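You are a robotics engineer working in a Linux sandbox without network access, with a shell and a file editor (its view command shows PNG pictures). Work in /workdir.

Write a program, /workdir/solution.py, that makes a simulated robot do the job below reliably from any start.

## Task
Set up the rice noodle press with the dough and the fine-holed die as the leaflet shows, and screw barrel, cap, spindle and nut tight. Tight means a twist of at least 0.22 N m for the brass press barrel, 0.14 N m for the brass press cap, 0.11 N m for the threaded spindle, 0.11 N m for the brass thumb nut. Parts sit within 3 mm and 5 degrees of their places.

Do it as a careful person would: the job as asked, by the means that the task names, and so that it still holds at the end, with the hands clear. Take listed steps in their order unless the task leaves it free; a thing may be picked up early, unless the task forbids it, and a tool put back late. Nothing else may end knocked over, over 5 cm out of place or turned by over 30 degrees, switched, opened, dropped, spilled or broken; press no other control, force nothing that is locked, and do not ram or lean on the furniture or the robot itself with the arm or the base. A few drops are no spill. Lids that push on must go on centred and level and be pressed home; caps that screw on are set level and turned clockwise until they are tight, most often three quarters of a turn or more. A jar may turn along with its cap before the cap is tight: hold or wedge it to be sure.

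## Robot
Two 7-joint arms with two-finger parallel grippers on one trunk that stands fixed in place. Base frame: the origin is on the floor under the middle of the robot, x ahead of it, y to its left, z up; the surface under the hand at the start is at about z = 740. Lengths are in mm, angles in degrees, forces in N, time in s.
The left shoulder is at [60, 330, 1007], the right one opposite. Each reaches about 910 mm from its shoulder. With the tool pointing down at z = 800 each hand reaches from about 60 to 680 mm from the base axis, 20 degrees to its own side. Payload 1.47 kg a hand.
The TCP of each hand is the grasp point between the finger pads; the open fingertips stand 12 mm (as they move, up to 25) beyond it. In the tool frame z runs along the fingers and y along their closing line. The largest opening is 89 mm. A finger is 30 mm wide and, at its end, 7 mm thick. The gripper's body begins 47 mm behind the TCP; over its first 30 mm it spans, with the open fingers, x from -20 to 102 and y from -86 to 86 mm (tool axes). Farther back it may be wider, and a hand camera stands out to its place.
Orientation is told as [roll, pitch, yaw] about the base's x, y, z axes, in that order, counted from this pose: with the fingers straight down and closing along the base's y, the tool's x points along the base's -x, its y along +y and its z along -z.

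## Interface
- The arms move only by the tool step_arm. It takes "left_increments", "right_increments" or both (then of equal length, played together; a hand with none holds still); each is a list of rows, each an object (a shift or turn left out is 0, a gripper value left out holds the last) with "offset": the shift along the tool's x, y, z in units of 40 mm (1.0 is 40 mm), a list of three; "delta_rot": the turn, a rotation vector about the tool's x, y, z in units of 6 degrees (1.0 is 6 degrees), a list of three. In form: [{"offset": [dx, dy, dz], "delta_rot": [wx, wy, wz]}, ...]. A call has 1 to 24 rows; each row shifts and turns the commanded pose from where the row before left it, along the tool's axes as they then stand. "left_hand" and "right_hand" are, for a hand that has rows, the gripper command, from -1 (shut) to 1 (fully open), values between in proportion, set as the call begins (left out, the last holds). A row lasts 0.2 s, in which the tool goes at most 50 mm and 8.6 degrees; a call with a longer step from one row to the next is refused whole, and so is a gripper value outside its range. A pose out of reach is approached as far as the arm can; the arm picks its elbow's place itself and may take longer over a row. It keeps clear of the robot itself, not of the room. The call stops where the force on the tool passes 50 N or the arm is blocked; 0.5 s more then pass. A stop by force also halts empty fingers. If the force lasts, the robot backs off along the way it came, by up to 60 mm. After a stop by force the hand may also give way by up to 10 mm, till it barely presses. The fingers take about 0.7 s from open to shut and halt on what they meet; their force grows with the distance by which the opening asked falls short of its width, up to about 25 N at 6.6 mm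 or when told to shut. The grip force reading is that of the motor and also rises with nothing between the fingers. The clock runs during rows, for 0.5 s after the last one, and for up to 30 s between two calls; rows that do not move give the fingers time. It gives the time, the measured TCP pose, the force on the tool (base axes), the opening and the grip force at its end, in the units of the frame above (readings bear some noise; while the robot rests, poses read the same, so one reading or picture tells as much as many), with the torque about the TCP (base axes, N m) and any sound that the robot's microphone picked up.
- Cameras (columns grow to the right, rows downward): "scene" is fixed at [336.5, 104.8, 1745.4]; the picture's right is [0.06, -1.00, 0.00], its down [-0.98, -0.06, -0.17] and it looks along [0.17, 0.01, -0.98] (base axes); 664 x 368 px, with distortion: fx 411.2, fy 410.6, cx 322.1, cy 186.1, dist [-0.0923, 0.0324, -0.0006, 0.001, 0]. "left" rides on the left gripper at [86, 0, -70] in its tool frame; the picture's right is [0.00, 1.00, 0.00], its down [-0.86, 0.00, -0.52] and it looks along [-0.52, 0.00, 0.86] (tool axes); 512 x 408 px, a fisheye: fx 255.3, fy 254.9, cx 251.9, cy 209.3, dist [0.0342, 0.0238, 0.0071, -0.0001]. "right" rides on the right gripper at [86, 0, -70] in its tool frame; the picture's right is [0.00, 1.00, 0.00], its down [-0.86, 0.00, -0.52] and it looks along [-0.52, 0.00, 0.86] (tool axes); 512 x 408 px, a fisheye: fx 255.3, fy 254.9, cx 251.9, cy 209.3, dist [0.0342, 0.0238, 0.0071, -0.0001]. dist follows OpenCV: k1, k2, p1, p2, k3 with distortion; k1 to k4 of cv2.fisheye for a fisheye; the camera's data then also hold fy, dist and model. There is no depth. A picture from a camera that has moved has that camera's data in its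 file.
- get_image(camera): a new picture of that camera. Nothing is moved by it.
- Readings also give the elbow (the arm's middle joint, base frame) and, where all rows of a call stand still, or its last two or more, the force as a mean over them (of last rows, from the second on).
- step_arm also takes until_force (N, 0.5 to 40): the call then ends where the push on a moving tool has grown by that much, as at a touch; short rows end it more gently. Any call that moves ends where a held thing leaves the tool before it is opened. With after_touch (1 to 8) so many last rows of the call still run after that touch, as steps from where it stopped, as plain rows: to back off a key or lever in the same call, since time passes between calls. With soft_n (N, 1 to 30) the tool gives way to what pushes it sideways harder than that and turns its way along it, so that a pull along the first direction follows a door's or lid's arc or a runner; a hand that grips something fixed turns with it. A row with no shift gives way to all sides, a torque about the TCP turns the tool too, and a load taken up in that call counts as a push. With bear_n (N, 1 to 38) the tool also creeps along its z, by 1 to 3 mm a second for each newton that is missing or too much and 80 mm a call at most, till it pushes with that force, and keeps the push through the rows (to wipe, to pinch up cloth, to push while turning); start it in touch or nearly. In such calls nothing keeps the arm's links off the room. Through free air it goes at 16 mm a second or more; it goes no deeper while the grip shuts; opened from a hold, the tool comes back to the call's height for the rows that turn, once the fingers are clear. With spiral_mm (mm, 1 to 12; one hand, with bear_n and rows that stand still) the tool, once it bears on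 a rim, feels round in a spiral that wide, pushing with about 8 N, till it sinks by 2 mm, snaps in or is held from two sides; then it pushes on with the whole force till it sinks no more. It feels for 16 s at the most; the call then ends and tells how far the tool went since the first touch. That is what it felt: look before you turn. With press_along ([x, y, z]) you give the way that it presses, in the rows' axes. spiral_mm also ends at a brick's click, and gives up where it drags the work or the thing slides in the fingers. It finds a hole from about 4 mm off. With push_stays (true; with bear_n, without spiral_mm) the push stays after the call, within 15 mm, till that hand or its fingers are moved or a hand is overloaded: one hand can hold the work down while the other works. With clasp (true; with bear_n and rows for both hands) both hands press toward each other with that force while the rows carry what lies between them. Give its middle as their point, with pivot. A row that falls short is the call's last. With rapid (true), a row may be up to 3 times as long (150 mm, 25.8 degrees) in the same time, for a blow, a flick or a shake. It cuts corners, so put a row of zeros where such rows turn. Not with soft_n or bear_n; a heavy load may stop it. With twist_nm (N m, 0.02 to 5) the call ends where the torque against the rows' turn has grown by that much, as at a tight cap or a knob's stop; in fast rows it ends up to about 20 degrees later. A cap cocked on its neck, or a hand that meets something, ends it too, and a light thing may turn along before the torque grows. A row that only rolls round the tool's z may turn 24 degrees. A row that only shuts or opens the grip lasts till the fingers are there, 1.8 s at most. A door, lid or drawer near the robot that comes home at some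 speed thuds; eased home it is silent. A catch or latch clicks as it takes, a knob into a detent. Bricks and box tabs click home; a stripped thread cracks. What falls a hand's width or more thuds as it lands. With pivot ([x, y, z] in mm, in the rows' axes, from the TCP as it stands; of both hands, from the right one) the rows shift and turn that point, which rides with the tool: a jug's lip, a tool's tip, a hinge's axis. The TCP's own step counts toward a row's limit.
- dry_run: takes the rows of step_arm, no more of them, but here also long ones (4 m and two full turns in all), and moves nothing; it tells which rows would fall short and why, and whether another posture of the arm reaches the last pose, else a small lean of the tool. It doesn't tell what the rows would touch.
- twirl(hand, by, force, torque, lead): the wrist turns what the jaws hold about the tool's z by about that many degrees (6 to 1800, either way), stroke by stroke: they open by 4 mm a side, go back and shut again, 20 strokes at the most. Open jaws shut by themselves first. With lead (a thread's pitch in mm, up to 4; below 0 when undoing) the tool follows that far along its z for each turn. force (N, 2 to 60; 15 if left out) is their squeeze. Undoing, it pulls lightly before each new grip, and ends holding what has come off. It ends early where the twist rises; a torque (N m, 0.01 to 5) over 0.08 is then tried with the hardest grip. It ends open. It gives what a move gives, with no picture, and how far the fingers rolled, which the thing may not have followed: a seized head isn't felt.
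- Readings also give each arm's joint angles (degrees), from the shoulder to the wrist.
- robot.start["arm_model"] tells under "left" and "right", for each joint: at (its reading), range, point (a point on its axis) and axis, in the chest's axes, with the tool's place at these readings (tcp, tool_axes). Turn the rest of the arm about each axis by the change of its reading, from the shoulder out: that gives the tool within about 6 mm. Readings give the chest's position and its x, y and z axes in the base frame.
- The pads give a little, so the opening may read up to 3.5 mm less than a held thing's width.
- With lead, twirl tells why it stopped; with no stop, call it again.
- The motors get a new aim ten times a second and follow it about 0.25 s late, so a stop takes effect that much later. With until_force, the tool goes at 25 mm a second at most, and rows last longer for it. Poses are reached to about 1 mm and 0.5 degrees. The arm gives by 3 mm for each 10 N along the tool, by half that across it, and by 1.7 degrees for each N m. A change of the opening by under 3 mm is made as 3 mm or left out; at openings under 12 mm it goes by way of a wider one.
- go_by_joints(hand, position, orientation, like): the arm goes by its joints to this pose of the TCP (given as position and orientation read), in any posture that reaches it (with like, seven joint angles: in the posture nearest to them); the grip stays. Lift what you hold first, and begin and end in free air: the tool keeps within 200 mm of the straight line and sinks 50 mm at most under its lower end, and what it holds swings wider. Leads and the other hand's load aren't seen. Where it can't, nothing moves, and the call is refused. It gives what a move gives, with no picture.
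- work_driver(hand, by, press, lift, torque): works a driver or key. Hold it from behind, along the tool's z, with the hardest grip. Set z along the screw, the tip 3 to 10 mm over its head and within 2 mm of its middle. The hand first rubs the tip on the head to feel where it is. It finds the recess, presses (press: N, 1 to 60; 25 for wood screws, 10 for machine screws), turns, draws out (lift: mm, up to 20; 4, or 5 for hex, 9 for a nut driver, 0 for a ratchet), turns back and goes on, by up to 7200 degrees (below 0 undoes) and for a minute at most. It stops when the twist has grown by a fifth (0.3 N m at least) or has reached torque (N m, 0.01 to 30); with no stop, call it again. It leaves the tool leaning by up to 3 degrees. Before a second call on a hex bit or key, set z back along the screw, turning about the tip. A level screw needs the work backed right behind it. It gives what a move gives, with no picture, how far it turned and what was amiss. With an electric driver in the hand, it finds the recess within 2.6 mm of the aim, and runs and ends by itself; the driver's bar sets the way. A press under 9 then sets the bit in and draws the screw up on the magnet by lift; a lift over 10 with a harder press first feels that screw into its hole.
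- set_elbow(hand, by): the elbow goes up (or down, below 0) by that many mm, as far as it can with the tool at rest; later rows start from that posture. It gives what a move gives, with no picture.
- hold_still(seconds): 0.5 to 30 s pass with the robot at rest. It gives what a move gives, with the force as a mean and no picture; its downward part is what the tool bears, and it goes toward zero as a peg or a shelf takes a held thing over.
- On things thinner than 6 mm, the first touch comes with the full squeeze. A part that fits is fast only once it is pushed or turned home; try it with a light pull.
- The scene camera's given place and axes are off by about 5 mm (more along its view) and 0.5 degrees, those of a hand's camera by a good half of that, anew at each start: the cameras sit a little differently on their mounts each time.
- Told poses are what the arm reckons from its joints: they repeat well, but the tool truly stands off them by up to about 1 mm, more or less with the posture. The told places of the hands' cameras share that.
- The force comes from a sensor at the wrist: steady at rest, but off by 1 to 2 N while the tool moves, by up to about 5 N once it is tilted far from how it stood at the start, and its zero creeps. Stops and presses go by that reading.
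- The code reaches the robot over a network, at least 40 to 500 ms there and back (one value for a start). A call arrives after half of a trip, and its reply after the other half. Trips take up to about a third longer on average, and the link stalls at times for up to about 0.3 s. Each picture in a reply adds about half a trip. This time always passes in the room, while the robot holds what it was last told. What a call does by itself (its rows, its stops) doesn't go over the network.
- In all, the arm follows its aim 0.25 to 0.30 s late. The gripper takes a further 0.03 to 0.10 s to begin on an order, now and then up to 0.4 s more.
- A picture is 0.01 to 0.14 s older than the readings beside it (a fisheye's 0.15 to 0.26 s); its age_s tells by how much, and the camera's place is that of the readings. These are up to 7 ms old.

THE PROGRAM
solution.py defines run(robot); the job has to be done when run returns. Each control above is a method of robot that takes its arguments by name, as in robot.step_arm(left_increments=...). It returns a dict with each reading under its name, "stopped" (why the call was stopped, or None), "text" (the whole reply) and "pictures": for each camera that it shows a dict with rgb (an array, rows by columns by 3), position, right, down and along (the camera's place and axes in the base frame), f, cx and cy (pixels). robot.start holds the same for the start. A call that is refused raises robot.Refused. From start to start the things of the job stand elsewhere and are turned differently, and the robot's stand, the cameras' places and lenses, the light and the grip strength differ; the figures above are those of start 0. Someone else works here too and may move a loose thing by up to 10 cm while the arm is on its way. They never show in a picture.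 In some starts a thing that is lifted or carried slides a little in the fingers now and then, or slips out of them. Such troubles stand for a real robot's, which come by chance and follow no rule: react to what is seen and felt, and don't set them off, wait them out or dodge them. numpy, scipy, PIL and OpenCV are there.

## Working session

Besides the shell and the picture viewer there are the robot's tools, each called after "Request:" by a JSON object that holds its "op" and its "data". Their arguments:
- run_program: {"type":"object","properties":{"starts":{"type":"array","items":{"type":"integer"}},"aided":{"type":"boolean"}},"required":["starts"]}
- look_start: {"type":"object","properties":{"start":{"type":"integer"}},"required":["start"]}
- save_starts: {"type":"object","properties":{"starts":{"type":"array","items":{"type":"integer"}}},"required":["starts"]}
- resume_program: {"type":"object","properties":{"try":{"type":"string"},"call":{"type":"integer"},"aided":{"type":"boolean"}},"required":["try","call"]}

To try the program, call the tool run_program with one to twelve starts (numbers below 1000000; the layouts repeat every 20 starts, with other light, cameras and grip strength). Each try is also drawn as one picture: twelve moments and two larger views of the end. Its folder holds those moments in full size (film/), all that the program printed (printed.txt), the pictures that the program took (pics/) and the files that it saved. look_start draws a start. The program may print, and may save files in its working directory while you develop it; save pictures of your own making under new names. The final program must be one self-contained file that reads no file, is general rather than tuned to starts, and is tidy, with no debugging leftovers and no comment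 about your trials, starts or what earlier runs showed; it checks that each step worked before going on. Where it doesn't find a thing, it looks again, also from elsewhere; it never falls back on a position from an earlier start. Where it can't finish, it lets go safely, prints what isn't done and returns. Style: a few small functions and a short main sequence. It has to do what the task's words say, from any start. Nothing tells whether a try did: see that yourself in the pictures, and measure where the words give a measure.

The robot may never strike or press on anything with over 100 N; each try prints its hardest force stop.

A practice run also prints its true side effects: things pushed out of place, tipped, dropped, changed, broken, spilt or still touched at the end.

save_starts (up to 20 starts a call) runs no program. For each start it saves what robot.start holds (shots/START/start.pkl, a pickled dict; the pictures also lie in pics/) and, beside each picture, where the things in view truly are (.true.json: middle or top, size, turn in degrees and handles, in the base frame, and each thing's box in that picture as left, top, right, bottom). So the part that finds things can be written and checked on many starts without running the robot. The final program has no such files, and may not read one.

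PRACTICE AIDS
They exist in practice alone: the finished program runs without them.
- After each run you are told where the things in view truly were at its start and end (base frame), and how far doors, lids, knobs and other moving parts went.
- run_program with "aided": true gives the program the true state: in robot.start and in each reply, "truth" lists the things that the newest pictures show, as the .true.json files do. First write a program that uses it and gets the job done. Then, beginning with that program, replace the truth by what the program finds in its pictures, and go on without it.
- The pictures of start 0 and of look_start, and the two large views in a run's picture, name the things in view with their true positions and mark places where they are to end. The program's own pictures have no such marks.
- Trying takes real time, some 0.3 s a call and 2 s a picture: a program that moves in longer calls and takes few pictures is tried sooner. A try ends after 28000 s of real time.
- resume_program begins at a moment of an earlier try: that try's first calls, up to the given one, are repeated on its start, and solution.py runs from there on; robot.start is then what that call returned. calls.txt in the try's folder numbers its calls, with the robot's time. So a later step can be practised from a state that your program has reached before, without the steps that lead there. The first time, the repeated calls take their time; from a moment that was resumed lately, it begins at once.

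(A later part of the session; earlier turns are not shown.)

Request:
{"op": "run_program", "data": {"starts": [1,2,3,5,7,8,11,13,15,16,18,19], "aided": true}}

```text
start 1: the program ran to its end; ended at 570 s after 344 calls; force stops 0; side effects: press top was dropped, not set down; press crank was dropped, not set down; press barrel was dropped, not set down; press piston was dropped, not set down; picture: runs/014_start1/film.png
truly, at the start (base frame, mm): three-legged press stand middle [530.0, 16.0, 787.0], turned -90.0 degrees; fine-holed die middle [327.0, 115.0, 763.0], turned 95.0 degrees; rice dough roll middle [474.0, 167.0, 771.0], turned 112.0 degrees; steel piston middle [665.0, -63.0, 755.0], turned 158.0 degrees; press crank middle [447.0, -124.0, 765.0], turned 89.0 degrees; brass press barrel middle [609.0, 198.0, 785.0], turned 23.0 degrees; brass press cap middle [544.0, -125.0, 757.0], turned 15.0 degrees; threaded spindle middle [340.0, -45.0, 796.0], turned 95.0 degrees; brass thumb nut middle [683.0, 96.0, 747.0], turned 32.0 degrees; tiffin fork middle [406.0, 318.0, 811.0], turned -90.0 degrees; tiffin spoon middle [342.0, 318.0, 811.0], turned -90.0 degrees; small steel saucer middle [474.0, 167.0, 745.0], turned 112.0 degrees; star die middle [320.0, 197.0, 763.0], turned 95.0 degrees; folded blue t-shirt middle [389.0, -387.0, 771.0], turned -89.0 degrees; tiffin carrier lid middle [524.0, 310.0, 754.0], turned 90.0 degrees; wooden cutlery block middle [374.0, 320.0, 758.0], turned -90.0 degrees
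truly, at the end (base frame, mm): three-legged press stand middle [530.0, 16.0, 787.0], turned -90.0 degrees; fine-holed die middle [364.0, 94.0, 748.0], turned 94.0 degrees; rice dough roll middle [438.0, 204.0, 767.0], turned -19.0 degrees; steel piston middle [669.0, -7.0, 756.0], turned -180.0 degrees; press crank middle [441.0, -245.0, 783.0], turned 88.0 degrees; brass press barrel middle [637.0, 66.0, 766.0], turned -110.0 degrees; brass press cap middle [596.0, -227.0, 757.0], turned 46.0 degrees; threaded spindle middle [325.0, -97.0, 753.0], turned 149.0 degrees; brass thumb nut middle [694.0, 53.0, 747.0], turned 14.0 degrees; wide-holed die middle [334.0, 34.0, 763.0], turned 95.0 degrees; wooden die board middle [330.0, 81.0, 758.0], turned -85.0 degrees; star die middle [320.0, 197.0, 763.0], turned 95.0 degrees; small steel saucer middle [475.0, 166.0, 745.0], turned 112.0 degrees; tiffin fork middle [406.0, 318.0, 811.0], turned -90.0 degrees; wooden cutlery block middle [374.0, 320.0, 758.0], turned -90.0 degrees; tiffin carrier lid middle [524.0, 310.0, 754.0], turned 90.0 degrees
dough 91 0.0 3 -> [438.0, 204.0, 767.0] 109 -5.0; die 131 0.0 6 -> [360.0, 93.0, 749.0] 18 0.0; cap 235 0.4 4 -> [596.0, -227.0, 757.0] 0 0.0; piston 132 0.2 6 -> [650.0, 40.0, 756.0] 123 -12.0; nut 188 0.0 3 -> [692.0, 54.0, 747.0] 180 0.0; crank 117 0.0 1 -> [441.0, -245.0, 783.0] 26 0.0; spindle 60 0.0 9 -> [325.0, -97.0, 753.0] 92 -2.0; barrel 151 0.0 9 -> [637.0, 66.0, 766.0] 90 -8.0; G-1 l 200 1 0 124; G1 l 200 3 0 -15; T0 r 200 1 0 -90; T90 r 200 1 0 103; T-90 r 200 0 0 -17; calls 344 time 569.7 cpu 17

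start 2: the program ran to its end; ended at 488 s after 317 calls; force stops 0; side effects: press nut on the floor; press spindle was dropped, not set down; press piston was dropped, not set down; press barrel was dropped, not set down; press dough was dropped, not set down; picture: runs/014_start2/film.png
truly, at the start (base frame, mm): three-legged press stand middle [588.0, 23.0, 787.0], turned -88.0 degrees; fine-holed die middle [365.0, 60.0, 763.0], turned 86.0 degrees; rice dough roll middle [473.0, 177.0, 771.0], turned 110.0 degrees; steel piston middle [641.0, -131.0, 755.0], turned -38.0 degrees; press crank middle [442.0, -81.0, 765.0], turned -102.0 degrees; brass press barrel middle [602.0, 189.0, 785.0], turned -166.0 degrees; brass press cap middle [528.0, -134.0, 757.0], turned 74.0 degrees; threaded spindle middle [355.0, -100.0, 796.0], turned 86.0 degrees; brass thumb nut middle [284.0, -53.0, 747.0], turned -103.0 degrees; tiffin spoon middle [342.0, 318.0, 811.0], turned -90.0 degrees; tiffin fork middle [406.0, 318.0, 811.0], turned -90.0 degrees; star die middle [370.0, 142.0, 763.0], turned 86.0 degrees; wide-holed die middle [360.0, -21.0, 763.0], turned 86.0 degrees; wooden cutlery block middle [374.0, 320.0, 758.0], turned -90.0 degrees; small steel saucer middle [473.0, 177.0, 745.0], turned 110.0 degrees; wooden die board middle [363.0, 25.0, 758.0], turned -94.0 degrees
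truly, at the end (base frame, mm): three-legged press stand middle [588.0, 23.0, 787.0], turned -88.0 degrees; fine-holed die middle [358.0, 58.0, 763.0], turned 120.0 degrees; rice dough roll middle [323.0, 241.0, 760.0], turned -113.0 degrees; steel piston middle [639.0, -134.0, 755.0], turned -40.0 degrees; press crank middle [469.0, -22.0, 751.0], turned -77.0 degrees; brass press barrel middle [614.0, 383.0, 766.0], turned 121.0 degrees; brass press cap middle [525.0, -142.0, 757.0], turned -4.0 degrees; threaded spindle middle [400.0, -122.0, 764.0], turned 59.0 degrees; wide-holed die middle [359.0, -21.0, 763.0], turned 86.0 degrees; wooden die board middle [362.0, 25.0, 758.0], turned -94.0 degrees; star die middle [370.0, 142.0, 763.0], turned 86.0 degrees; small steel saucer middle [473.0, 177.0, 745.0], turned 110.0 degrees; tiffin fork middle [405.0, 321.0, 811.0], turned -93.0 degrees; tiffin spoon middle [342.0, 332.0, 811.0], turned -93.0 degrees
dough 196 0.0 6 -> [323.0, 241.0, 760.0] 90 -4.0; die 128 0.0 9 -> [359.0, 58.0, 763.0] 0 22.0; cap 111 0.0 7 -> [525.0, -142.0, 757.0] 180 0.0; piston 218 0.0 3 -> [639.0, -134.0, 755.0] 0 0.0; nut 164 0.0 6 -> [-17.0, -1105.0, 13.0] 90 -744.0; crank 91 0.0 11 -> [469.0, -22.0, 751.0] 90 -2.0; spindle 136 0.0 6 -> [400.0, -122.0, 764.0] 116 -11.0; barrel 165 0.0 6 -> [614.0, 383.0, 766.0] 90 -7.0; G-1 r 315 1 0 -104; G1 r 315 1 0 19; T0 l 315 1 0 80; T90 l 315 1 0 -3; T-90 l 315 1 0 -160; calls 317 time 487.5 cpu 17

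start 3: the program ran to its end; ended at 567 s after 313 calls; force stops 0; side effects: press spindle on the floor; press piston was dropped, not set down; press top was dropped, not set down; press crank was dropped, not set down; press barrel was dropped, not set down; picture: runs/014_start3/film.png
truly, at the start (base frame, mm): three-legged press stand middle [538.0, 37.0, 787.0], turned -83.0 degrees; fine-holed die middle [386.0, 72.0, 763.0], turned 92.0 degrees; rice dough roll middle [560.0, 191.0, 771.0], turned 93.0 degrees; steel piston middle [634.0, -100.0, 755.0], turned -119.0 degrees; press crank middle [399.0, -196.0, 765.0], turned 129.0 degrees; brass press barrel middle [668.0, 189.0, 785.0], turned -149.0 degrees; brass press cap middle [531.0, -104.0, 757.0], turned 152.0 degrees; threaded spindle middle [391.0, -89.0, 796.0], turned 92.0 degrees; brass thumb nut middle [470.0, 209.0, 747.0], turned 32.0 degrees; tiffin spoon middle [392.0, 318.0, 811.0], turned -90.0 degrees; tiffin fork middle [456.0, 318.0, 811.0], turned -90.0 degrees; wide-holed die middle [389.0, -10.0, 763.0], turned 92.0 degrees; star die middle [384.0, 154.0, 763.0], turned 92.0 degrees; wooden cutlery block middle [424.0, 320.0, 758.0], turned -90.0 degrees; wooden die board middle [387.0, 36.0, 758.0], turned -88.0 degrees; folded blue t-shirt middle [439.0, -387.0, 771.0], turned -89.0 degrees
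truly, at the end (base frame, mm): three-legged press stand middle [538.0, 37.0, 787.0], turned -83.0 degrees; fine-holed die middle [348.0, 55.0, 747.0], turned 85.0 degrees; rice dough roll middle [557.0, 211.0, 768.0], turned -61.0 degrees; steel piston middle [658.0, -100.0, 755.0], turned -124.0 degrees; press crank middle [537.0, -233.0, 752.0], turned 100.0 degrees; brass press barrel middle [671.0, 346.0, 766.0], turned 144.0 degrees; brass press cap middle [559.0, -134.0, 762.0], turned -127.0 degrees; threaded spindle middle [252.0, -89.0, 31.0], turned 107.0 degrees; brass thumb nut middle [466.0, 209.0, 747.0], turned 16.0 degrees; wide-holed die middle [382.0, -11.0, 763.0], turned 92.0 degrees; wooden die board middle [387.0, 36.0, 758.0], turned -88.0 degrees; star die middle [384.0, 154.0, 763.0], turned 92.0 degrees; tiffin spoon middle [392.0, 318.0, 811.0], turned -90.0 degrees; tiffin fork middle [456.0, 318.0, 811.0], turned -90.0 degrees; small steel saucer middle [559.0, 186.0, 745.0], turned 91.0 degrees; wooden cutlery block middle [424.0, 320.0, 758.0], turned -90.0 degrees
dough 88 0.5 6 -> [557.0, 211.0, 768.0] 99 -1.0; die 93 0.0 14 -> [348.0, 55.0, 747.0] 14 -1.0; cap 163 0.3 11 -> [558.0, -134.0, 762.0] 129 -18.0; piston 202 0.0 10 -> [658.0, -100.0, 755.0] 0 0.0; nut 138 0.0 3 -> [466.0, 209.0, 747.0] 0 0.0; crank 178 0.1 8 -> [537.0, -233.0, 752.0] 87 -5.0; spindle 96 0.0 3 -> [249.0, -86.0, 33.0] 131 -751.0; barrel 145 0.0 5 -> [671.0, 346.0, 766.0] 90 -10.0; G-1 l 315 1 0 80; G1 l 315 2 0 -84; T0 r 315 1 0 -74; T90 r 315 1 0 -164; T-90 r 315 1 0 12; calls 313 time 566.8 cpu 18

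start 5: the program ran to its end; ended at 493 s after 320 calls; force stops 0; side effects: press dough on the floor; press crank was dropped, not set down; press dough was dropped, not set down; press piston was dropped, not set down; press top was dropped, not set down; press barrel was dropped, not set down; picture: runs/014_start5/film.png
truly, at the start (base frame, mm): three-legged press stand middle [570.0, -63.0, 787.0], turned -83.0 degrees; fine-holed die middle [338.0, 17.0, 763.0], turned 94.0 degrees; rice dough roll middle [468.0, 84.0, 771.0], turned 82.0 degrees; steel piston middle [626.0, -217.0, 755.0], turned -112.0 degrees; press crank middle [404.0, -268.0, 765.0], turned 40.0 degrees; brass press barrel middle [596.0, 65.0, 785.0], turned 178.0 degrees; brass press cap middle [543.0, -233.0, 757.0], turned -72.0 degrees; threaded spindle middle [349.0, -144.0, 796.0], turned 94.0 degrees; brass thumb nut middle [446.0, -39.0, 747.0], turned 61.0 degrees; tiffin fork middle [406.0, 218.0, 811.0], turned -90.0 degrees; tiffin spoon middle [342.0, 218.0, 811.0], turned -90.0 degrees; star die middle [332.0, 99.0, 763.0], turned 94.0 degrees; small steel saucer middle [468.0, 84.0, 745.0], turned 82.0 degrees; wooden cutlery block middle [374.0, 220.0, 758.0], turned -90.0 degrees; wide-holed die middle [343.0, -65.0, 763.0], turned 94.0 degrees; wooden die board middle [340.0, -19.0, 758.0], turned -86.0 degrees
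truly, at the end (base frame, mm): 
dough 237 0.0 7 -> [185.0, 350.0, 20.0] 90 -748.0; die 101 0.0 3 -> [337.0, 18.0, 763.0] 0 22.0; cap 147 0.0 8 -> [466.0, -256.0, 757.0] 180 0.0; piston 182 0.5 3 -> [728.0, -433.0, 756.0] 123 -14.0; nut 160 0.0 15 -> [294.0, -14.0, 747.0] 0 0.0; crank 129 0.3 11 -> [440.0, -206.0, 941.0] 11 167.0; spindle 192 0.0 5 -> [349.0, -144.0, 796.0] 0 8.0; barrel 73 0.2 3 -> [596.0, 65.0, 785.0] 0 0.0; G1 l 200 1 0 -8; G-1 l 200 0 0 -102; T0 r 200 1 0 -93; T90 r 200 0 0 104; T-90 r 200 1 0 -17; calls 320 time 492.9 cpu 17

start 7: the program ran to its end; ended at 571 s after 328 calls; force stops 0; side effects: press saucer tipped; press top was dropped, not set down; press dough was dropped, not set down; press spindle was dropped, not set down; press crank was dropped, not set down; picture: runs/014_start7/film.png
truly, at the start (base frame, mm): three-legged press stand middle [573.0, 18.0, 787.0], turned -90.0 degrees; fine-holed die middle [314.0, 21.0, 763.0], turned 91.0 degrees; rice dough roll middle [487.0, 161.0, 771.0], turned 96.0 degrees; steel piston middle [629.0, -142.0, 755.0], turned -164.0 degrees; press crank middle [399.0, -58.0, 765.0], turned -91.0 degrees; brass press barrel middle [625.0, 161.0, 785.0], turned 130.0 degrees; brass press cap middle [503.0, -120.0, 757.0], turned 120.0 degrees; threaded spindle middle [316.0, -140.0, 796.0], turned 91.0 degrees; brass thumb nut middle [375.0, 193.0, 747.0], turned 112.0 degrees; tiffin fork middle [406.0, 318.0, 811.0], turned -90.0 degrees; tiffin spoon middle [342.0, 318.0, 811.0], turned -90.0 degrees; wide-holed die middle [315.0, -61.0, 763.0], turned 91.0 degrees; wooden die board middle [314.0, -15.0, 758.0], turned -89.0 degrees; wooden cutlery block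 middle [374.0, 320.0, 758.0], turned -90.0 degrees; star die middle [312.0, 103.0, 763.0], turned 91.0 degrees; small steel saucer middle [487.0, 161.0, 745.0], turned 96.0 degrees
truly, at the end (base frame, mm): three-legged press stand middle [573.0, 18.0, 787.0], turned -90.0 degrees; fine-holed die middle [314.0, 22.0, 763.0], turned 96.0 degrees; rice dough roll middle [503.0, 112.0, 760.0], turned -161.0 degrees; steel piston middle [631.0, -143.0, 755.0], turned -156.0 degrees; press crank middle [454.0, 59.0, 751.0], turned -64.0 degrees; brass press barrel middle [642.0, 101.0, 783.0], turned -12.0 degrees; brass press cap middle [502.0, -121.0, 757.0], turned 119.0 degrees; threaded spindle middle [319.0, -94.0, 779.0], turned -15.0 degrees; brass thumb nut middle [466.0, 271.0, 752.0], turned 178.0 degrees; wide-holed die middle [315.0, -61.0, 763.0], turned 91.0 degrees; wooden die board middle [314.0, -15.0, 758.0], turned -89.0 degrees; star die middle [312.0, 103.0, 763.0], turned 91.0 degrees; small steel saucer middle [415.0, 273.0, 764.0], turned -165.0 degrees; tiffin spoon middle [342.0, 318.0, 811.0], turned -90.0 degrees; tiffin fork middle [405.0, 324.0, 811.0], turned -90.0 degrees; wooden cutlery block middle [374.0, 320.0, 758.0], turned -90.0 degrees
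dough 179 0.1 7 -> [587.0, 118.0, 760.0] 90 -8.0; die 99 0.0 7 -> [314.0, 22.0, 763.0] 0 22.0; cap 205 0.0 1 -> [502.0, -121.0, 757.0] 0 0.0; piston 79 0.0 4 -> [631.0, -143.0, 755.0] 0 0.0; nut 141 0.6 10 -> [466.0, 271.0, 752.0] 90 -5.0; crank 126 0.0 23 -> [454.0, 59.0, 751.0] 90 -2.0; spindle 143 0.0 11 -> [319.0, -94.0, 779.0] 95 19.0; barrel 71 0.0 9 -> [642.0, 101.0, 783.0] 63 -10.0; G-1 l 200 1 0 75; G1 l 200 2 0 -48; T0 r 200 1 0 -102; T90 r 200 1 0 103; T-90 r 200 1 0 -17; calls 328 time 570.9 cpu 17

start 8: the program ran to its end; ended at 591 s after 331 calls; force stops 0; side effects: press saucer tipped; press piston was dropped, not set down; press top was dropped, not set down; press spindle was dropped, not set down; press dough was dropped, not set down; press crank was dropped, not set down; picture: runs/014_start8/film.png
truly, at the start (base frame, mm): three-legged press stand middle [555.0, 30.0, 787.0], turned -86.0 degrees; fine-holed die middle [341.0, 70.0, 763.0], turned 93.0 degrees; rice dough roll middle [447.0, 177.0, 771.0], turned 96.0 degrees; steel piston middle [642.0, -116.0, 755.0], turned -117.0 degrees; press crank middle [451.0, -125.0, 765.0], turned -82.0 degrees; brass press barrel middle [600.0, 165.0, 785.0], turned -118.0 degrees; brass press cap middle [534.0, -117.0, 757.0], turned 105.0 degrees; threaded spindle middle [349.0, -91.0, 796.0], turned 93.0 degrees; brass thumb nut middle [425.0, 80.0, 747.0], turned -168.0 degrees; tiffin fork middle [406.0, 318.0, 811.0], turned -90.0 degrees; tiffin spoon middle [342.0, 318.0, 811.0], turned -90.0 degrees; star die middle [337.0, 152.0, 763.0], turned 93.0 degrees; small steel saucer middle [447.0, 177.0, 745.0], turned 96.0 degrees; wooden cutlery block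 middle [374.0, 320.0, 758.0], turned -90.0 degrees; wide-holed die middle [345.0, -12.0, 763.0], turned 93.0 degrees; wooden die board middle [343.0, 34.0, 758.0], turned -87.0 degrees
truly, at the end (base frame, mm): three-legged press stand middle [555.0, 30.0, 787.0], turned -86.0 degrees; fine-holed die middle [380.0, 60.0, 747.0], turned 92.0 degrees; rice dough roll middle [406.0, 216.0, 760.0], turned -109.0 degrees; steel piston middle [626.0, -96.0, 755.0], turned -111.0 degrees; press crank middle [436.0, 96.0, 765.0], turned 117.0 degrees; brass press barrel middle [676.0, 105.0, 766.0], turned -147.0 degrees; brass press cap middle [677.0, -211.0, 762.0], turned -154.0 degrees; threaded spindle middle [390.0, -60.0, 788.0], turned 102.0 degrees; brass thumb nut middle [623.0, 264.0, 753.0], turned 37.0 degrees; wide-holed die middle [345.0, -13.0, 763.0], turned 93.0 degrees; wooden die board middle [342.0, 33.0, 758.0], turned -87.0 degrees; star die middle [337.0, 151.0, 763.0], turned 93.0 degrees; small steel saucer middle [413.0, 239.0, 766.0], turned -19.0 degrees; tiffin fork middle [406.0, 318.0, 811.0], turned -90.0 degrees; tiffin spoon middle [342.0, 318.0, 811.0], turned -90.0 degrees; wooden cutlery block middle [374.0, 320.0, 758.0], turned -90.0 degrees
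dough 51 0.3 8 -> [406.0, 216.0, 760.0] 90 -4.0; die 134 0.1 8 -> [379.0, 60.0, 748.0] 14 0.0; cap 76 0.5 3 -> [677.0, -211.0, 762.0] 125 -17.0; piston 200 0.1 5 -> [626.0, -96.0, 755.0] 0 0.0; nut 130 0.1 8 -> [623.0, 264.0, 753.0] 90 -5.0; crank 201 0.5 11 -> [436.0, 96.0, 765.0] 0 0.0; spindle 145 0.2 3 -> [390.0, -60.0, 788.0] 0 0.0; barrel 139 0.2 6 -> [676.0, 105.0, 766.0] 90 -9.0; G-1 r 315 1 0 -102; G1 r 315 3 0 18; T0 l 315 1 0 86; T90 l 315 0 0 4; T-90 l 315 0 0 -139; calls 331 time 590.7 cpu 16

start 11: the program ran to its end; ended at 547 s after 313 calls; force stops 0; side effects: press nut on the floor; press dough broken; press barrel was dropped, not set down; press dough was dropped, not set down; press top was dropped, not set down; press piston was dropped, not set down; picture: runs/014_start11/film.png
truly, at the start (base frame, mm): three-legged press stand middle [504.0, 84.0, 787.0], turned -88.0 degrees; fine-holed die middle [360.0, 142.0, 763.0], turned 93.0 degrees; rice dough roll middle [489.0, 236.0, 771.0], turned 85.0 degrees; steel piston middle [624.0, -15.0, 755.0], turned 89.0 degrees; press crank middle [428.0, -70.0, 765.0], turned -90.0 degrees; brass press barrel middle [589.0, 250.0, 785.0], turned -167.0 degrees; brass press cap middle [502.0, -59.0, 757.0], turned -84.0 degrees; threaded spindle middle [369.0, -19.0, 796.0], turned 93.0 degrees; brass thumb nut middle [288.0, 25.0, 747.0], turned -75.0 degrees; tiffin fork middle [406.0, 368.0, 811.0], turned -90.0 degrees; tiffin spoon middle [342.0, 368.0, 811.0], turned -90.0 degrees; star die middle [355.0, 224.0, 763.0], turned 93.0 degrees; small steel saucer middle [489.0, 236.0, 745.0], turned 85.0 degrees; wide-holed die middle [364.0, 60.0, 763.0], turned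 93.0 degrees; wooden die board middle [362.0, 106.0, 758.0], turned -87.0 degrees; wooden cutlery block middle [374.0, 370.0, 758.0], turned -90.0 degrees
truly, at the end (base frame, mm): three-legged press stand middle [504.0, 84.0, 787.0], turned -88.0 degrees; fine-holed die middle [358.0, 139.0, 763.0], turned 84.0 degrees; rice dough roll middle [541.0, 227.0, 759.0], turned -164.0 degrees; steel piston middle [626.0, -5.0, 755.0], turned 78.0 degrees; press crank middle [408.0, -75.0, 765.0], turned -99.0 degrees; brass press barrel middle [679.0, 161.0, 766.0], turned 8.0 degrees; brass press cap middle [443.0, -77.0, 762.0], turned -31.0 degrees; threaded spindle middle [315.0, -2.0, 753.0], turned 122.0 degrees; wide-holed die middle [365.0, 60.0, 763.0], turned 93.0 degrees; wooden die board middle [362.0, 105.0, 758.0], turned -87.0 degrees; star die middle [355.0, 223.0, 763.0], turned 93.0 degrees; small steel saucer middle [473.0, 237.0, 745.0], turned 94.0 degrees; folded blue t-shirt middle [389.0, -337.0, 771.0], turned -89.0 degrees; tiffin fork middle [406.0, 368.0, 811.0], turned -90.0 degrees; folded blue t-shirt middle [399.0, -333.0, 750.0], turned -91.0 degrees; tiffin spoon middle [342.0, 368.0, 811.0], turned -90.0 degrees
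dough 234 0.0 14 -> [546.0, 230.0, 759.0] 90 -10.0; die 157 0.0 7 -> [357.0, 140.0, 763.0] 0 22.0; cap 204 0.0 3 -> [440.0, -87.0, 757.0] 180 0.0; piston 223 0.0 3 -> [626.0, -5.0, 755.0] 0 0.0; nut 199 0.0 10 -> [304.0, -52.0, 7.0] 180 -740.0; TROUBLE 161 274.5 :pick the fingers met something beside the crank
spindle 58 0.0 4 -> [315.0, -2.0, 753.0] 92 -1.0; barrel 151 0.0 7 -> [679.0, 161.0, 766.0] 90 -4.0; G-1 l 200 2 0 68; G1 l 200 1 0 -97; T0 r 200 1 0 -92; T90 r 200 0 0 103; T-90 r 200 1 0 -18; calls 313 time 546.6 cpu 19

start 13: the program ran to its end; ended at 556 s after 338 calls; force stops 0; side effects: press saucer tipped; press top was dropped, not set down; press piston was dropped, not set down; press crank was dropped, not set down; press spindle was dropped, not set down; picture: runs/014_start13/film.png
truly, at the start (base frame, mm): three-legged press stand middle [544.0, -81.0, 787.0], turned -85.0 degrees; fine-holed die middle [330.0, 20.0, 763.0], turned 93.0 degrees; rice dough roll middle [434.0, 83.0, 771.0], turned 97.0 degrees; steel piston middle [612.0, -233.0, 755.0], turned 91.0 degrees; press crank middle [408.0, -60.0, 765.0], turned 83.0 degrees; brass press barrel middle [568.0, 62.0, 785.0], turned -27.0 degrees; brass press cap middle [511.0, -226.0, 757.0], turned -127.0 degrees; threaded spindle middle [339.0, -140.0, 796.0], turned 93.0 degrees; brass thumb nut middle [625.0, 180.0, 747.0], turned -138.0 degrees; tiffin spoon middle [342.0, 218.0, 811.0], turned -90.0 degrees; tiffin fork middle [406.0, 218.0, 811.0], turned -90.0 degrees; star die middle [326.0, 102.0, 763.0], turned 93.0 degrees; wooden cutlery block middle [374.0, 220.0, 758.0], turned -90.0 degrees; small steel saucer middle [434.0, 83.0,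 745.0], turned 97.0 degrees; wide-holed die middle [335.0, -62.0, 763.0], turned 93.0 degrees; wooden die board middle [332.0, -16.0, 758.0], turned -87.0 degrees
truly, at the end (base frame, mm): three-legged press stand middle [545.0, -81.0, 787.0], turned -85.0 degrees; fine-holed die middle [316.0, 21.0, 763.0], turned 108.0 degrees; rice dough roll middle [375.0, 5.0, 759.0], turned 9.0 degrees; steel piston middle [583.0, -186.0, 756.0], turned 13.0 degrees; press crank middle [620.0, -55.0, 750.0], turned -178.0 degrees; brass press barrel middle [459.0, 9.0, 766.0], turned -63.0 degrees; brass press cap middle [616.0, -416.0, 769.0], turned 108.0 degrees; threaded spindle middle [387.0, -285.0, 750.0], turned -146.0 degrees; brass thumb nut middle [672.0, -177.0, 752.0], turned -47.0 degrees; wooden die board middle [327.0, -16.0, 758.0], turned -86.0 degrees; star die middle [322.0, 102.0, 763.0], turned 93.0 degrees; wide-holed die middle [292.0, -51.0, 748.0], turned 85.0 degrees; small steel saucer middle [421.0, 85.0, 745.0], turned -52.0 degrees; tiffin fork middle [406.0, 218.0, 811.0], turned -90.0 degrees; tiffin spoon middle [342.0, 218.0, 811.0], turned -90.0 degrees; wooden cutlery block middle [374.0, 220.0, 758.0], turned -90.0 degrees
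dough 87 0.0 5 -> [389.0, 21.0, 760.0] 90 -8.0; TROUBLE 89 136.8 :pick the fingers met something beside the die
cap 153 0.7 7 -> [616.0, -416.0, 769.0] 147 -8.0; piston 148 0.1 4 -> [583.0, -186.0, 756.0] 123 -18.0; nut 223 0.0 5 -> [672.0, -177.0, 752.0] 90 -3.0; crank 221 0.6 13 -> [620.0, -55.0, 750.0] 150 -35.0; spindle 131 0.0 6 -> [387.0, -285.0, 750.0] 85 -11.0; barrel 89 0.0 4 -> [459.0, 9.0, 766.0] 90 -3.0; G-1 r 200 2 0 -79; G1 r 200 1 0 20; T0 l 200 0 0 110; T90 l 200 1 0 53; T-90 l 200 1 0 -103; calls 338 time 555.8 cpu 18

start 15: the program ran to its end; ended at 546 s after 337 calls; force stops 0; side effects: press crank was dropped, not set down; press top was dropped, not set down; press piston was dropped, not set down; press spindle was dropped, not set down; picture: runs/014_start15/film.png
truly, at the start (base frame, mm): three-legged press stand middle [606.0, -24.0, 787.0], turned -86.0 degrees; fine-holed die middle [381.0, -21.0, 763.0], turned 84.0 degrees; rice dough roll middle [492.0, 138.0, 771.0], turned 87.0 degrees; steel piston middle [686.0, -177.0, 755.0], turned 58.0 degrees; press crank middle [469.0, -128.0, 765.0], turned -104.0 degrees; brass press barrel middle [614.0, 151.0, 785.0], turned 101.0 degrees; brass press cap middle [561.0, -165.0, 757.0], turned 73.0 degrees; threaded spindle middle [365.0, -181.0, 796.0], turned 84.0 degrees; brass thumb nut middle [681.0, 124.0, 747.0], turned 40.0 degrees; tiffin spoon middle [392.0, 268.0, 811.0], turned -90.0 degrees; tiffin fork middle [456.0, 268.0, 811.0], turned -90.0 degrees; wide-holed die middle [373.0, -103.0, 763.0], turned 84.0 degrees; star die middle [389.0, 60.0, 763.0], turned 84.0 degrees; wooden die board middle [377.0, -57.0, 758.0], turned -96.0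 degrees; wooden cutlery block middle [424.0, 270.0, 758.0], turned -90.0 degrees; small steel saucer middle [492.0, 138.0, 745.0], turned 87.0 degrees
truly, at the end (base frame, mm): three-legged press stand middle [606.0, -24.0, 787.0], turned -86.0 degrees; fine-holed die middle [379.0, -19.0, 763.0], turned 97.0 degrees; rice dough roll middle [446.0, 112.0, 766.0], turned 127.0 degrees; steel piston middle [662.0, -109.0, 755.0], turned 58.0 degrees; press crank middle [422.0, -49.0, 756.0], turned -128.0 degrees; brass press barrel middle [689.0, 51.0, 766.0], turned -138.0 degrees; brass press cap middle [574.0, -247.0, 757.0], turned -67.0 degrees; threaded spindle middle [442.0, -69.0, 751.0], turned 26.0 degrees; brass thumb nut middle [632.0, 56.0, 747.0], turned 56.0 degrees; star die middle [389.0, 60.0, 763.0], turned 84.0 degrees; wooden die board middle [377.0, -57.0, 758.0], turned -96.0 degrees; wide-holed die middle [372.0, -103.0, 763.0], turned 86.0 degrees; small steel saucer middle [492.0, 139.0, 745.0], turned 87.0 degrees; tiffin spoon middle [392.0, 268.0, 811.0], turned -90.0 degrees; tiffin fork middle [456.0, 268.0, 811.0], turned -90.0 degrees; wooden cutlery block middle [424.0, 270.0, 758.0], turned -90.0 degrees
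dough 59 0.0 2 -> [446.0, 112.0, 766.0] 107 -9.0; die 117 0.0 11 -> [386.0, -24.0, 763.0] 0 22.0; cap 235 0.1 10 -> [574.0, -247.0, 757.0] 180 0.0; piston 192 0.2 1 -> [662.0, -109.0, 755.0] 0 0.0; nut 154 0.4 6 -> [651.0, 72.0, 747.0] 0 0.0; crank 97 0.0 16 -> [423.0, -50.0, 755.0] 92 -1.0; spindle 160 0.6 2 -> [442.0, -69.0, 751.0] 84 -10.0; barrel 105 0.0 11 -> [689.0, 51.0, 766.0] 90 -11.0; G1 l 200 1 0 -18; G-1 l 200 3 0 86; T0 r 200 0 0 -65; T90 r 200 1 0 -155; T-90 r 200 0 0 22; calls 337 time 545.8 cpu 19

start 16: the program ran to its end; ended at 545 s after 371 calls; force stops 0; side effects: press barrel was dropped, not set down; press piston was dropped, not set down; press dough was dropped, not set down; press top was dropped, not set down; picture: runs/014_start16/film.png
truly, at the start (base frame, mm): three-legged press stand middle [500.0, 21.0, 787.0], turned -94.0 degrees; fine-holed die middle [342.0, 70.0, 763.0], turned 92.0 degrees; rice dough roll middle [502.0, 186.0, 771.0], turned 85.0 degrees; steel piston middle [642.0, -55.0, 755.0], turned -134.0 degrees; press crank middle [414.0, -126.0, 765.0], turned 77.0 degrees; brass press barrel middle [625.0, 194.0, 785.0], turned 26.0 degrees; brass press cap middle [485.0, -105.0, 757.0], turned 90.0 degrees; threaded spindle middle [347.0, -91.0, 796.0], turned 92.0 degrees; brass thumb nut middle [627.0, 36.0, 747.0], turned -15.0 degrees; tiffin fork middle [406.0, 318.0, 811.0], turned -90.0 degrees; tiffin spoon middle [342.0, 318.0, 811.0], turned -90.0 degrees; star die middle [340.0, 152.0, 763.0], turned 92.0 degrees; small steel saucer middle [502.0, 186.0, 745.0], turned 85.0 degrees; wooden cutlery block middle [374.0, 320.0, 758.0], turned -90.0 degrees; tiffin carrier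 lid middle [524.0, 310.0, 754.0], turned 90.0 degrees; wooden die board middle [343.0, 34.0, 758.0], turned -88.0 degrees
truly, at the end (base frame, mm): three-legged press stand middle [530.0, 57.0, 787.0], turned -95.0 degrees; fine-holed die middle [401.0, 64.0, 741.0], turned 108.0 degrees; rice dough roll middle [474.0, 254.0, 760.0], turned -87.0 degrees; steel piston middle [610.0, -35.0, 755.0], turned -148.0 degrees; press crank middle [384.0, -196.0, 752.0], turned 51.0 degrees; brass press barrel middle [668.0, 117.0, 766.0], turned -3.0 degrees; brass press cap middle [472.0, -151.0, 762.0], turned 178.0 degrees; threaded spindle middle [414.0, -82.0, 752.0], turned 8.0 degrees; brass thumb nut middle [554.0, 53.0, 841.0], turned -15.0 degrees; wooden die board middle [343.0, 33.0, 758.0], turned -89.0 degrees; wide-holed die middle [431.0, -27.0, 749.0], turned 63.0 degrees; star die middle [340.0, 151.0, 763.0], turned 91.0 degrees; small steel saucer middle [494.0, 180.0, 745.0], turned 100.0 degrees; tiffin fork middle [406.0, 318.0, 811.0], turned -90.0 degrees; tiffin spoon middle [342.0, 318.0, 811.0], turned -90.0 degrees; wooden cutlery block middle [374.0, 320.0, 758.0], turned -90.0 degrees
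TROUBLE 24 29.2 :survey>calibrate the views of the stand disagree
dough 90 0.5 10 -> [474.0, 254.0, 760.0] 90 -8.0; die 99 0.3 7 -> [401.0, 64.0, 741.0] 0 0.0; cap 111 0.4 5 -> [471.0, -151.0, 762.0] 129 -12.0; piston 165 0.0 6 -> [610.0, -35.0, 755.0] 0 0.0; nut 109 0.6 5 -> [555.0, 53.0, 841.0] 0 94.0; crank 109 0.0 34 -> [384.0, -196.0, 752.0] 88 -3.0; spindle 145 0.0 9 -> [414.0, -82.0, 752.0] 90 -3.0; barrel 149 0.0 3 -> [668.0, 117.0, 766.0] 90 -4.0; G1 l 315 3 0 -90; G-1 l 315 1 0 83; T0 r 315 1 0 -75; T90 r 315 1 0 -164; T-90 r 315 1 0 9; calls 371 time 545.0 cpu 21

start 18: the program ran to its end; ended at 523 s after 354 calls; force stops 0; side effects: press dough was dropped, not set down; press spindle was dropped, not set down; press barrel was dropped, not set down; press crank was dropped, not set down; press top was dropped, not set down; press piston was dropped, not set down; picture: runs/014_start18/film.png
truly, at the start (base frame, mm): three-legged press stand middle [566.0, 84.0, 787.0], turned -97.0 degrees; fine-holed die middle [341.0, 133.0, 763.0], turned 90.0 degrees; rice dough roll middle [459.0, 230.0, 771.0], turned 90.0 degrees; steel piston middle [420.0, 95.0, 755.0], turned 13.0 degrees; press crank middle [340.0, -146.0, 765.0], turned 48.0 degrees; brass press barrel middle [615.0, 239.0, 785.0], turned 21.0 degrees; brass press cap middle [531.0, -80.0, 757.0], turned 91.0 degrees; threaded spindle middle [342.0, -28.0, 796.0], turned 90.0 degrees; brass thumb nut middle [278.0, -59.0, 747.0], turned 163.0 degrees; star die middle [341.0, 215.0, 763.0], turned 90.0 degrees; wide-holed die middle [342.0, 51.0, 763.0], turned 90.0 degrees; wooden die board middle [342.0, 97.0, 758.0], turned -90.0 degrees; tiffin spoon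 middle [342.0, 368.0, 811.0], turned -90.0 degrees; tiffin fork middle [406.0, 368.0, 811.0], turned -90.0 degrees; small steel saucer middle [459.0, 230.0, 745.0], turned 90.0 degrees; folded blue t-shirt middle [389.0, -337.0, 771.0], turned -89.0 degrees
truly, at the end (base frame, mm): three-legged press stand middle [565.0, 84.0, 787.0], turned -97.0 degrees; fine-holed die middle [301.0, 128.0, 747.0], turned 107.0 degrees; rice dough roll middle [393.0, 170.0, 760.0], turned -179.0 degrees; steel piston middle [466.0, 81.0, 756.0], turned 115.0 degrees; press crank middle [297.0, -224.0, 752.0], turned -14.0 degrees; brass press barrel middle [528.0, 293.0, 766.0], turned -83.0 degrees; brass press cap middle [561.0, -61.0, 762.0], turned -175.0 degrees; threaded spindle middle [420.0, 36.0, 751.0], turned 177.0 degrees; brass thumb nut middle [317.0, -43.0, 755.0], turned -177.0 degrees; wide-holed die middle [341.0, 51.0, 763.0], turned 90.0 degrees; wooden die board middle [341.0, 97.0, 758.0], turned -90.0 degrees; star die middle [341.0, 215.0, 763.0], turned 90.0 degrees; small steel saucer middle [439.0, 304.0, 745.0], turned 46.0 degrees; folded blue t-shirt middle [389.0, -345.0, 771.0], turned -82.0 degrees; tiffin fork middle [406.0, 368.0, 811.0], turned -90.0 degrees; folded blue t-shirt middle [399.0, -333.0, 750.0], turned -91.0 degrees
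dough 182 0.5 7 -> [393.0, 170.0, 760.0] 90 -8.0; die 82 0.0 8 -> [305.0, 128.0, 752.0] 26 -2.0; cap 214 0.6 4 -> [561.0, -61.0, 762.0] 129 -18.0; piston 186 0.1 4 -> [439.0, 89.0, 756.0] 123 -17.0; nut 100 0.1 10 -> [318.0, -43.0, 755.0] 0 8.0; crank 152 0.0 14 -> [297.0, -224.0, 752.0] 123 -22.0; spindle 166 0.2 7 -> [420.0, 36.0, 751.0] 84 -11.0; barrel 96 0.0 1 -> [528.0, 293.0, 766.0] 90 -10.0; G-1 l 200 2 0 72; G1 l 200 1 0 -70; T0 r 200 1 0 -65; T90 r 200 1 0 -157; T-90 r 200 1 0 24; calls 354 time 523.4 cpu 17

start 19: the program ran to its end; ended at 635 s after 380 calls; force stops 0; side effects: press dough was dropped, not set down; press piston was dropped, not set down; press spindle was dropped, not set down; press top was dropped, not set down; press crank was dropped, not set down; picture: runs/014_start19/film.png
truly, at the start (base frame, mm): three-legged press stand middle [626.0, -25.0, 787.0], turned 172.0 degrees; fine-holed die middle [400.0, 10.0, 763.0], turned 85.0 degrees; rice dough roll middle [519.0, 133.0, 771.0], turned 95.0 degrees; steel piston middle [760.0, -188.0, 755.0], turned -149.0 degrees; press crank middle [501.0, -122.0, 765.0], turned 97.0 degrees; brass press barrel middle [666.0, 140.0, 785.0], turned 155.0 degrees; brass press cap middle [576.0, -163.0, 757.0], turned 96.0 degrees; threaded spindle middle [386.0, -151.0, 796.0], turned 85.0 degrees; brass thumb nut middle [438.0, 175.0, 747.0], turned -41.0 degrees; tiffin spoon middle [392.0, 268.0, 811.0], turned -90.0 degrees; tiffin fork middle [456.0, 268.0, 811.0], turned -90.0 degrees; wide-holed die middle [393.0, -72.0, 763.0], turned 85.0 degrees; wooden cutlery block middle [424.0, 270.0, 758.0], turned -90.0 degrees; star die middle [408.0,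 91.0, 763.0], turned 85.0 degrees; wooden die board middle [397.0, -26.0, 758.0], turned -95.0 degrees; small steel saucer middle [519.0, 133.0, 745.0], turned 95.0 degrees
truly, at the end (base frame, mm): three-legged press stand middle [541.0, 12.0, 787.0], turned 175.0 degrees; fine-holed die middle [397.0, 8.0, 763.0], turned 92.0 degrees; rice dough roll middle [625.0, -47.0, 760.0], turned 10.0 degrees; steel piston middle [716.0, -196.0, 755.0], turned -154.0 degrees; press crank middle [625.0, 29.0, 761.0], turned 9.0 degrees; brass press barrel middle [550.0, 180.0, 769.0], turned -71.0 degrees; brass press cap middle [561.0, -202.0, 757.0], turned 88.0 degrees; threaded spindle middle [517.0, -141.0, 751.0], turned -8.0 degrees; brass thumb nut middle [420.0, 197.0, 747.0], turned 131.0 degrees; wide-holed die middle [392.0, -72.0, 763.0], turned 85.0 degrees; star die middle [408.0, 91.0, 763.0], turned 85.0 degrees; wooden die board middle [396.0, -27.0, 758.0], turned -96.0 degrees; small steel saucer middle [497.0, 145.0, 758.0], turned 90.0 degrees; tiffin spoon middle [392.0, 268.0, 811.0], turned -90.0 degrees; tiffin fork middle [456.0, 268.0, 811.0], turned -90.0 degrees; wooden cutlery block middle [424.0, 270.0, 758.0], turned -90.0 degrees
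TROUBLE 24 32.3 :survey>calibrate the views of the stand disagree
dough 92 0.7 0 -> [725.0, 3.0, 771.0] 45 -5.0; die 161 0.6 8 -> [398.0, 8.0, 763.0] 0 22.0; cap 56 0.2 11 -> [560.0, -202.0, 757.0] 0 0.0; piston 207 0.0 2 -> [716.0, -196.0, 755.0] 0 0.0; nut 78 0.0 3 -> [420.0, 197.0, 747.0] 180 0.0; crank 230 0.5 14 -> [625.0, 29.0, 761.0] 173 -9.0; spindle 95 0.5 8 -> [517.0, -141.0, 751.0] 84 -10.0; barrel 118 0.0 12 -> [550.0, 180.0, 769.0] 86 -7.0; G1 l 315 1 0 -80; G-1 l 315 1 0 90; T0 r 315 1 0 -88; T90 r 315 0 0 142; T-90 r 315 1 0 -8; calls 380 time 634.4 cpu 22
```

```bash
cd /workdir; ls; ls dev tmp runs | head -120; wc -l dev/*.py
```

```text
dev
pics
runs
shots
solution.py
start0
tmp
dev:
aided1.py
ba.py
cam.py
data.py
drop.py
lg.sh
lib0.py
main.py
main_012.py
mont.py
p1.py
vis.py
vt.py
wrap.py

runs:
002_start0
003_start0
004_start0
005_start0
006_start0
007_start0
008_start0
009_start1
009_start10
009_start18
009_start5
010_start10
011_start1
011_start12
011_start13
011_start15
011_start17
011_start2
011_start3
011_start5
011_start7
011_start8
012_start10
012_start16
012_start4
013_start0
013_start10
013_start11
013_start12
013_start14
013_start16
013_start17
013_start18
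013_start19
013_start4
013_start6
013_start9
014_start1
014_start11
014_start13
014_start15
014_start16
014_start18
014_start19
014_start2
014_start3
014_start5
014_start7
014_start8

tmp:
a.png
b.png
ba.py
ba2.py
m.py
m0.png
m11.pkl
m12.png
m18.png
m6.png
mock.py
mounts.pkl
mounts6.pkl
mountsall.pkl
s1.py
s2.py
s3.py
s4.py
s5.py
s6.py
s7.py
s8.py
t1.py
t10.py
t11.py
t12.py
t13.py
t14.py
t15.py
t2.py
t3.py
t4.py
t5.py
t6.py
t7.py
t8.py
t9.py
u1.py
u2.py
u3.py
   214 dev/aided1.py
    16 dev/ba.py
    29 dev/cam.py
    25 dev/data.py
    43 dev/drop.py
   107 dev/lib0.py
   937 dev/main.py
   887 dev/main_012.py
    19 dev/mont.py
   256 dev/p1.py
   147 dev/vis.py
    23 dev/vt.py
    61 dev/wrap.py
  2764 total
```

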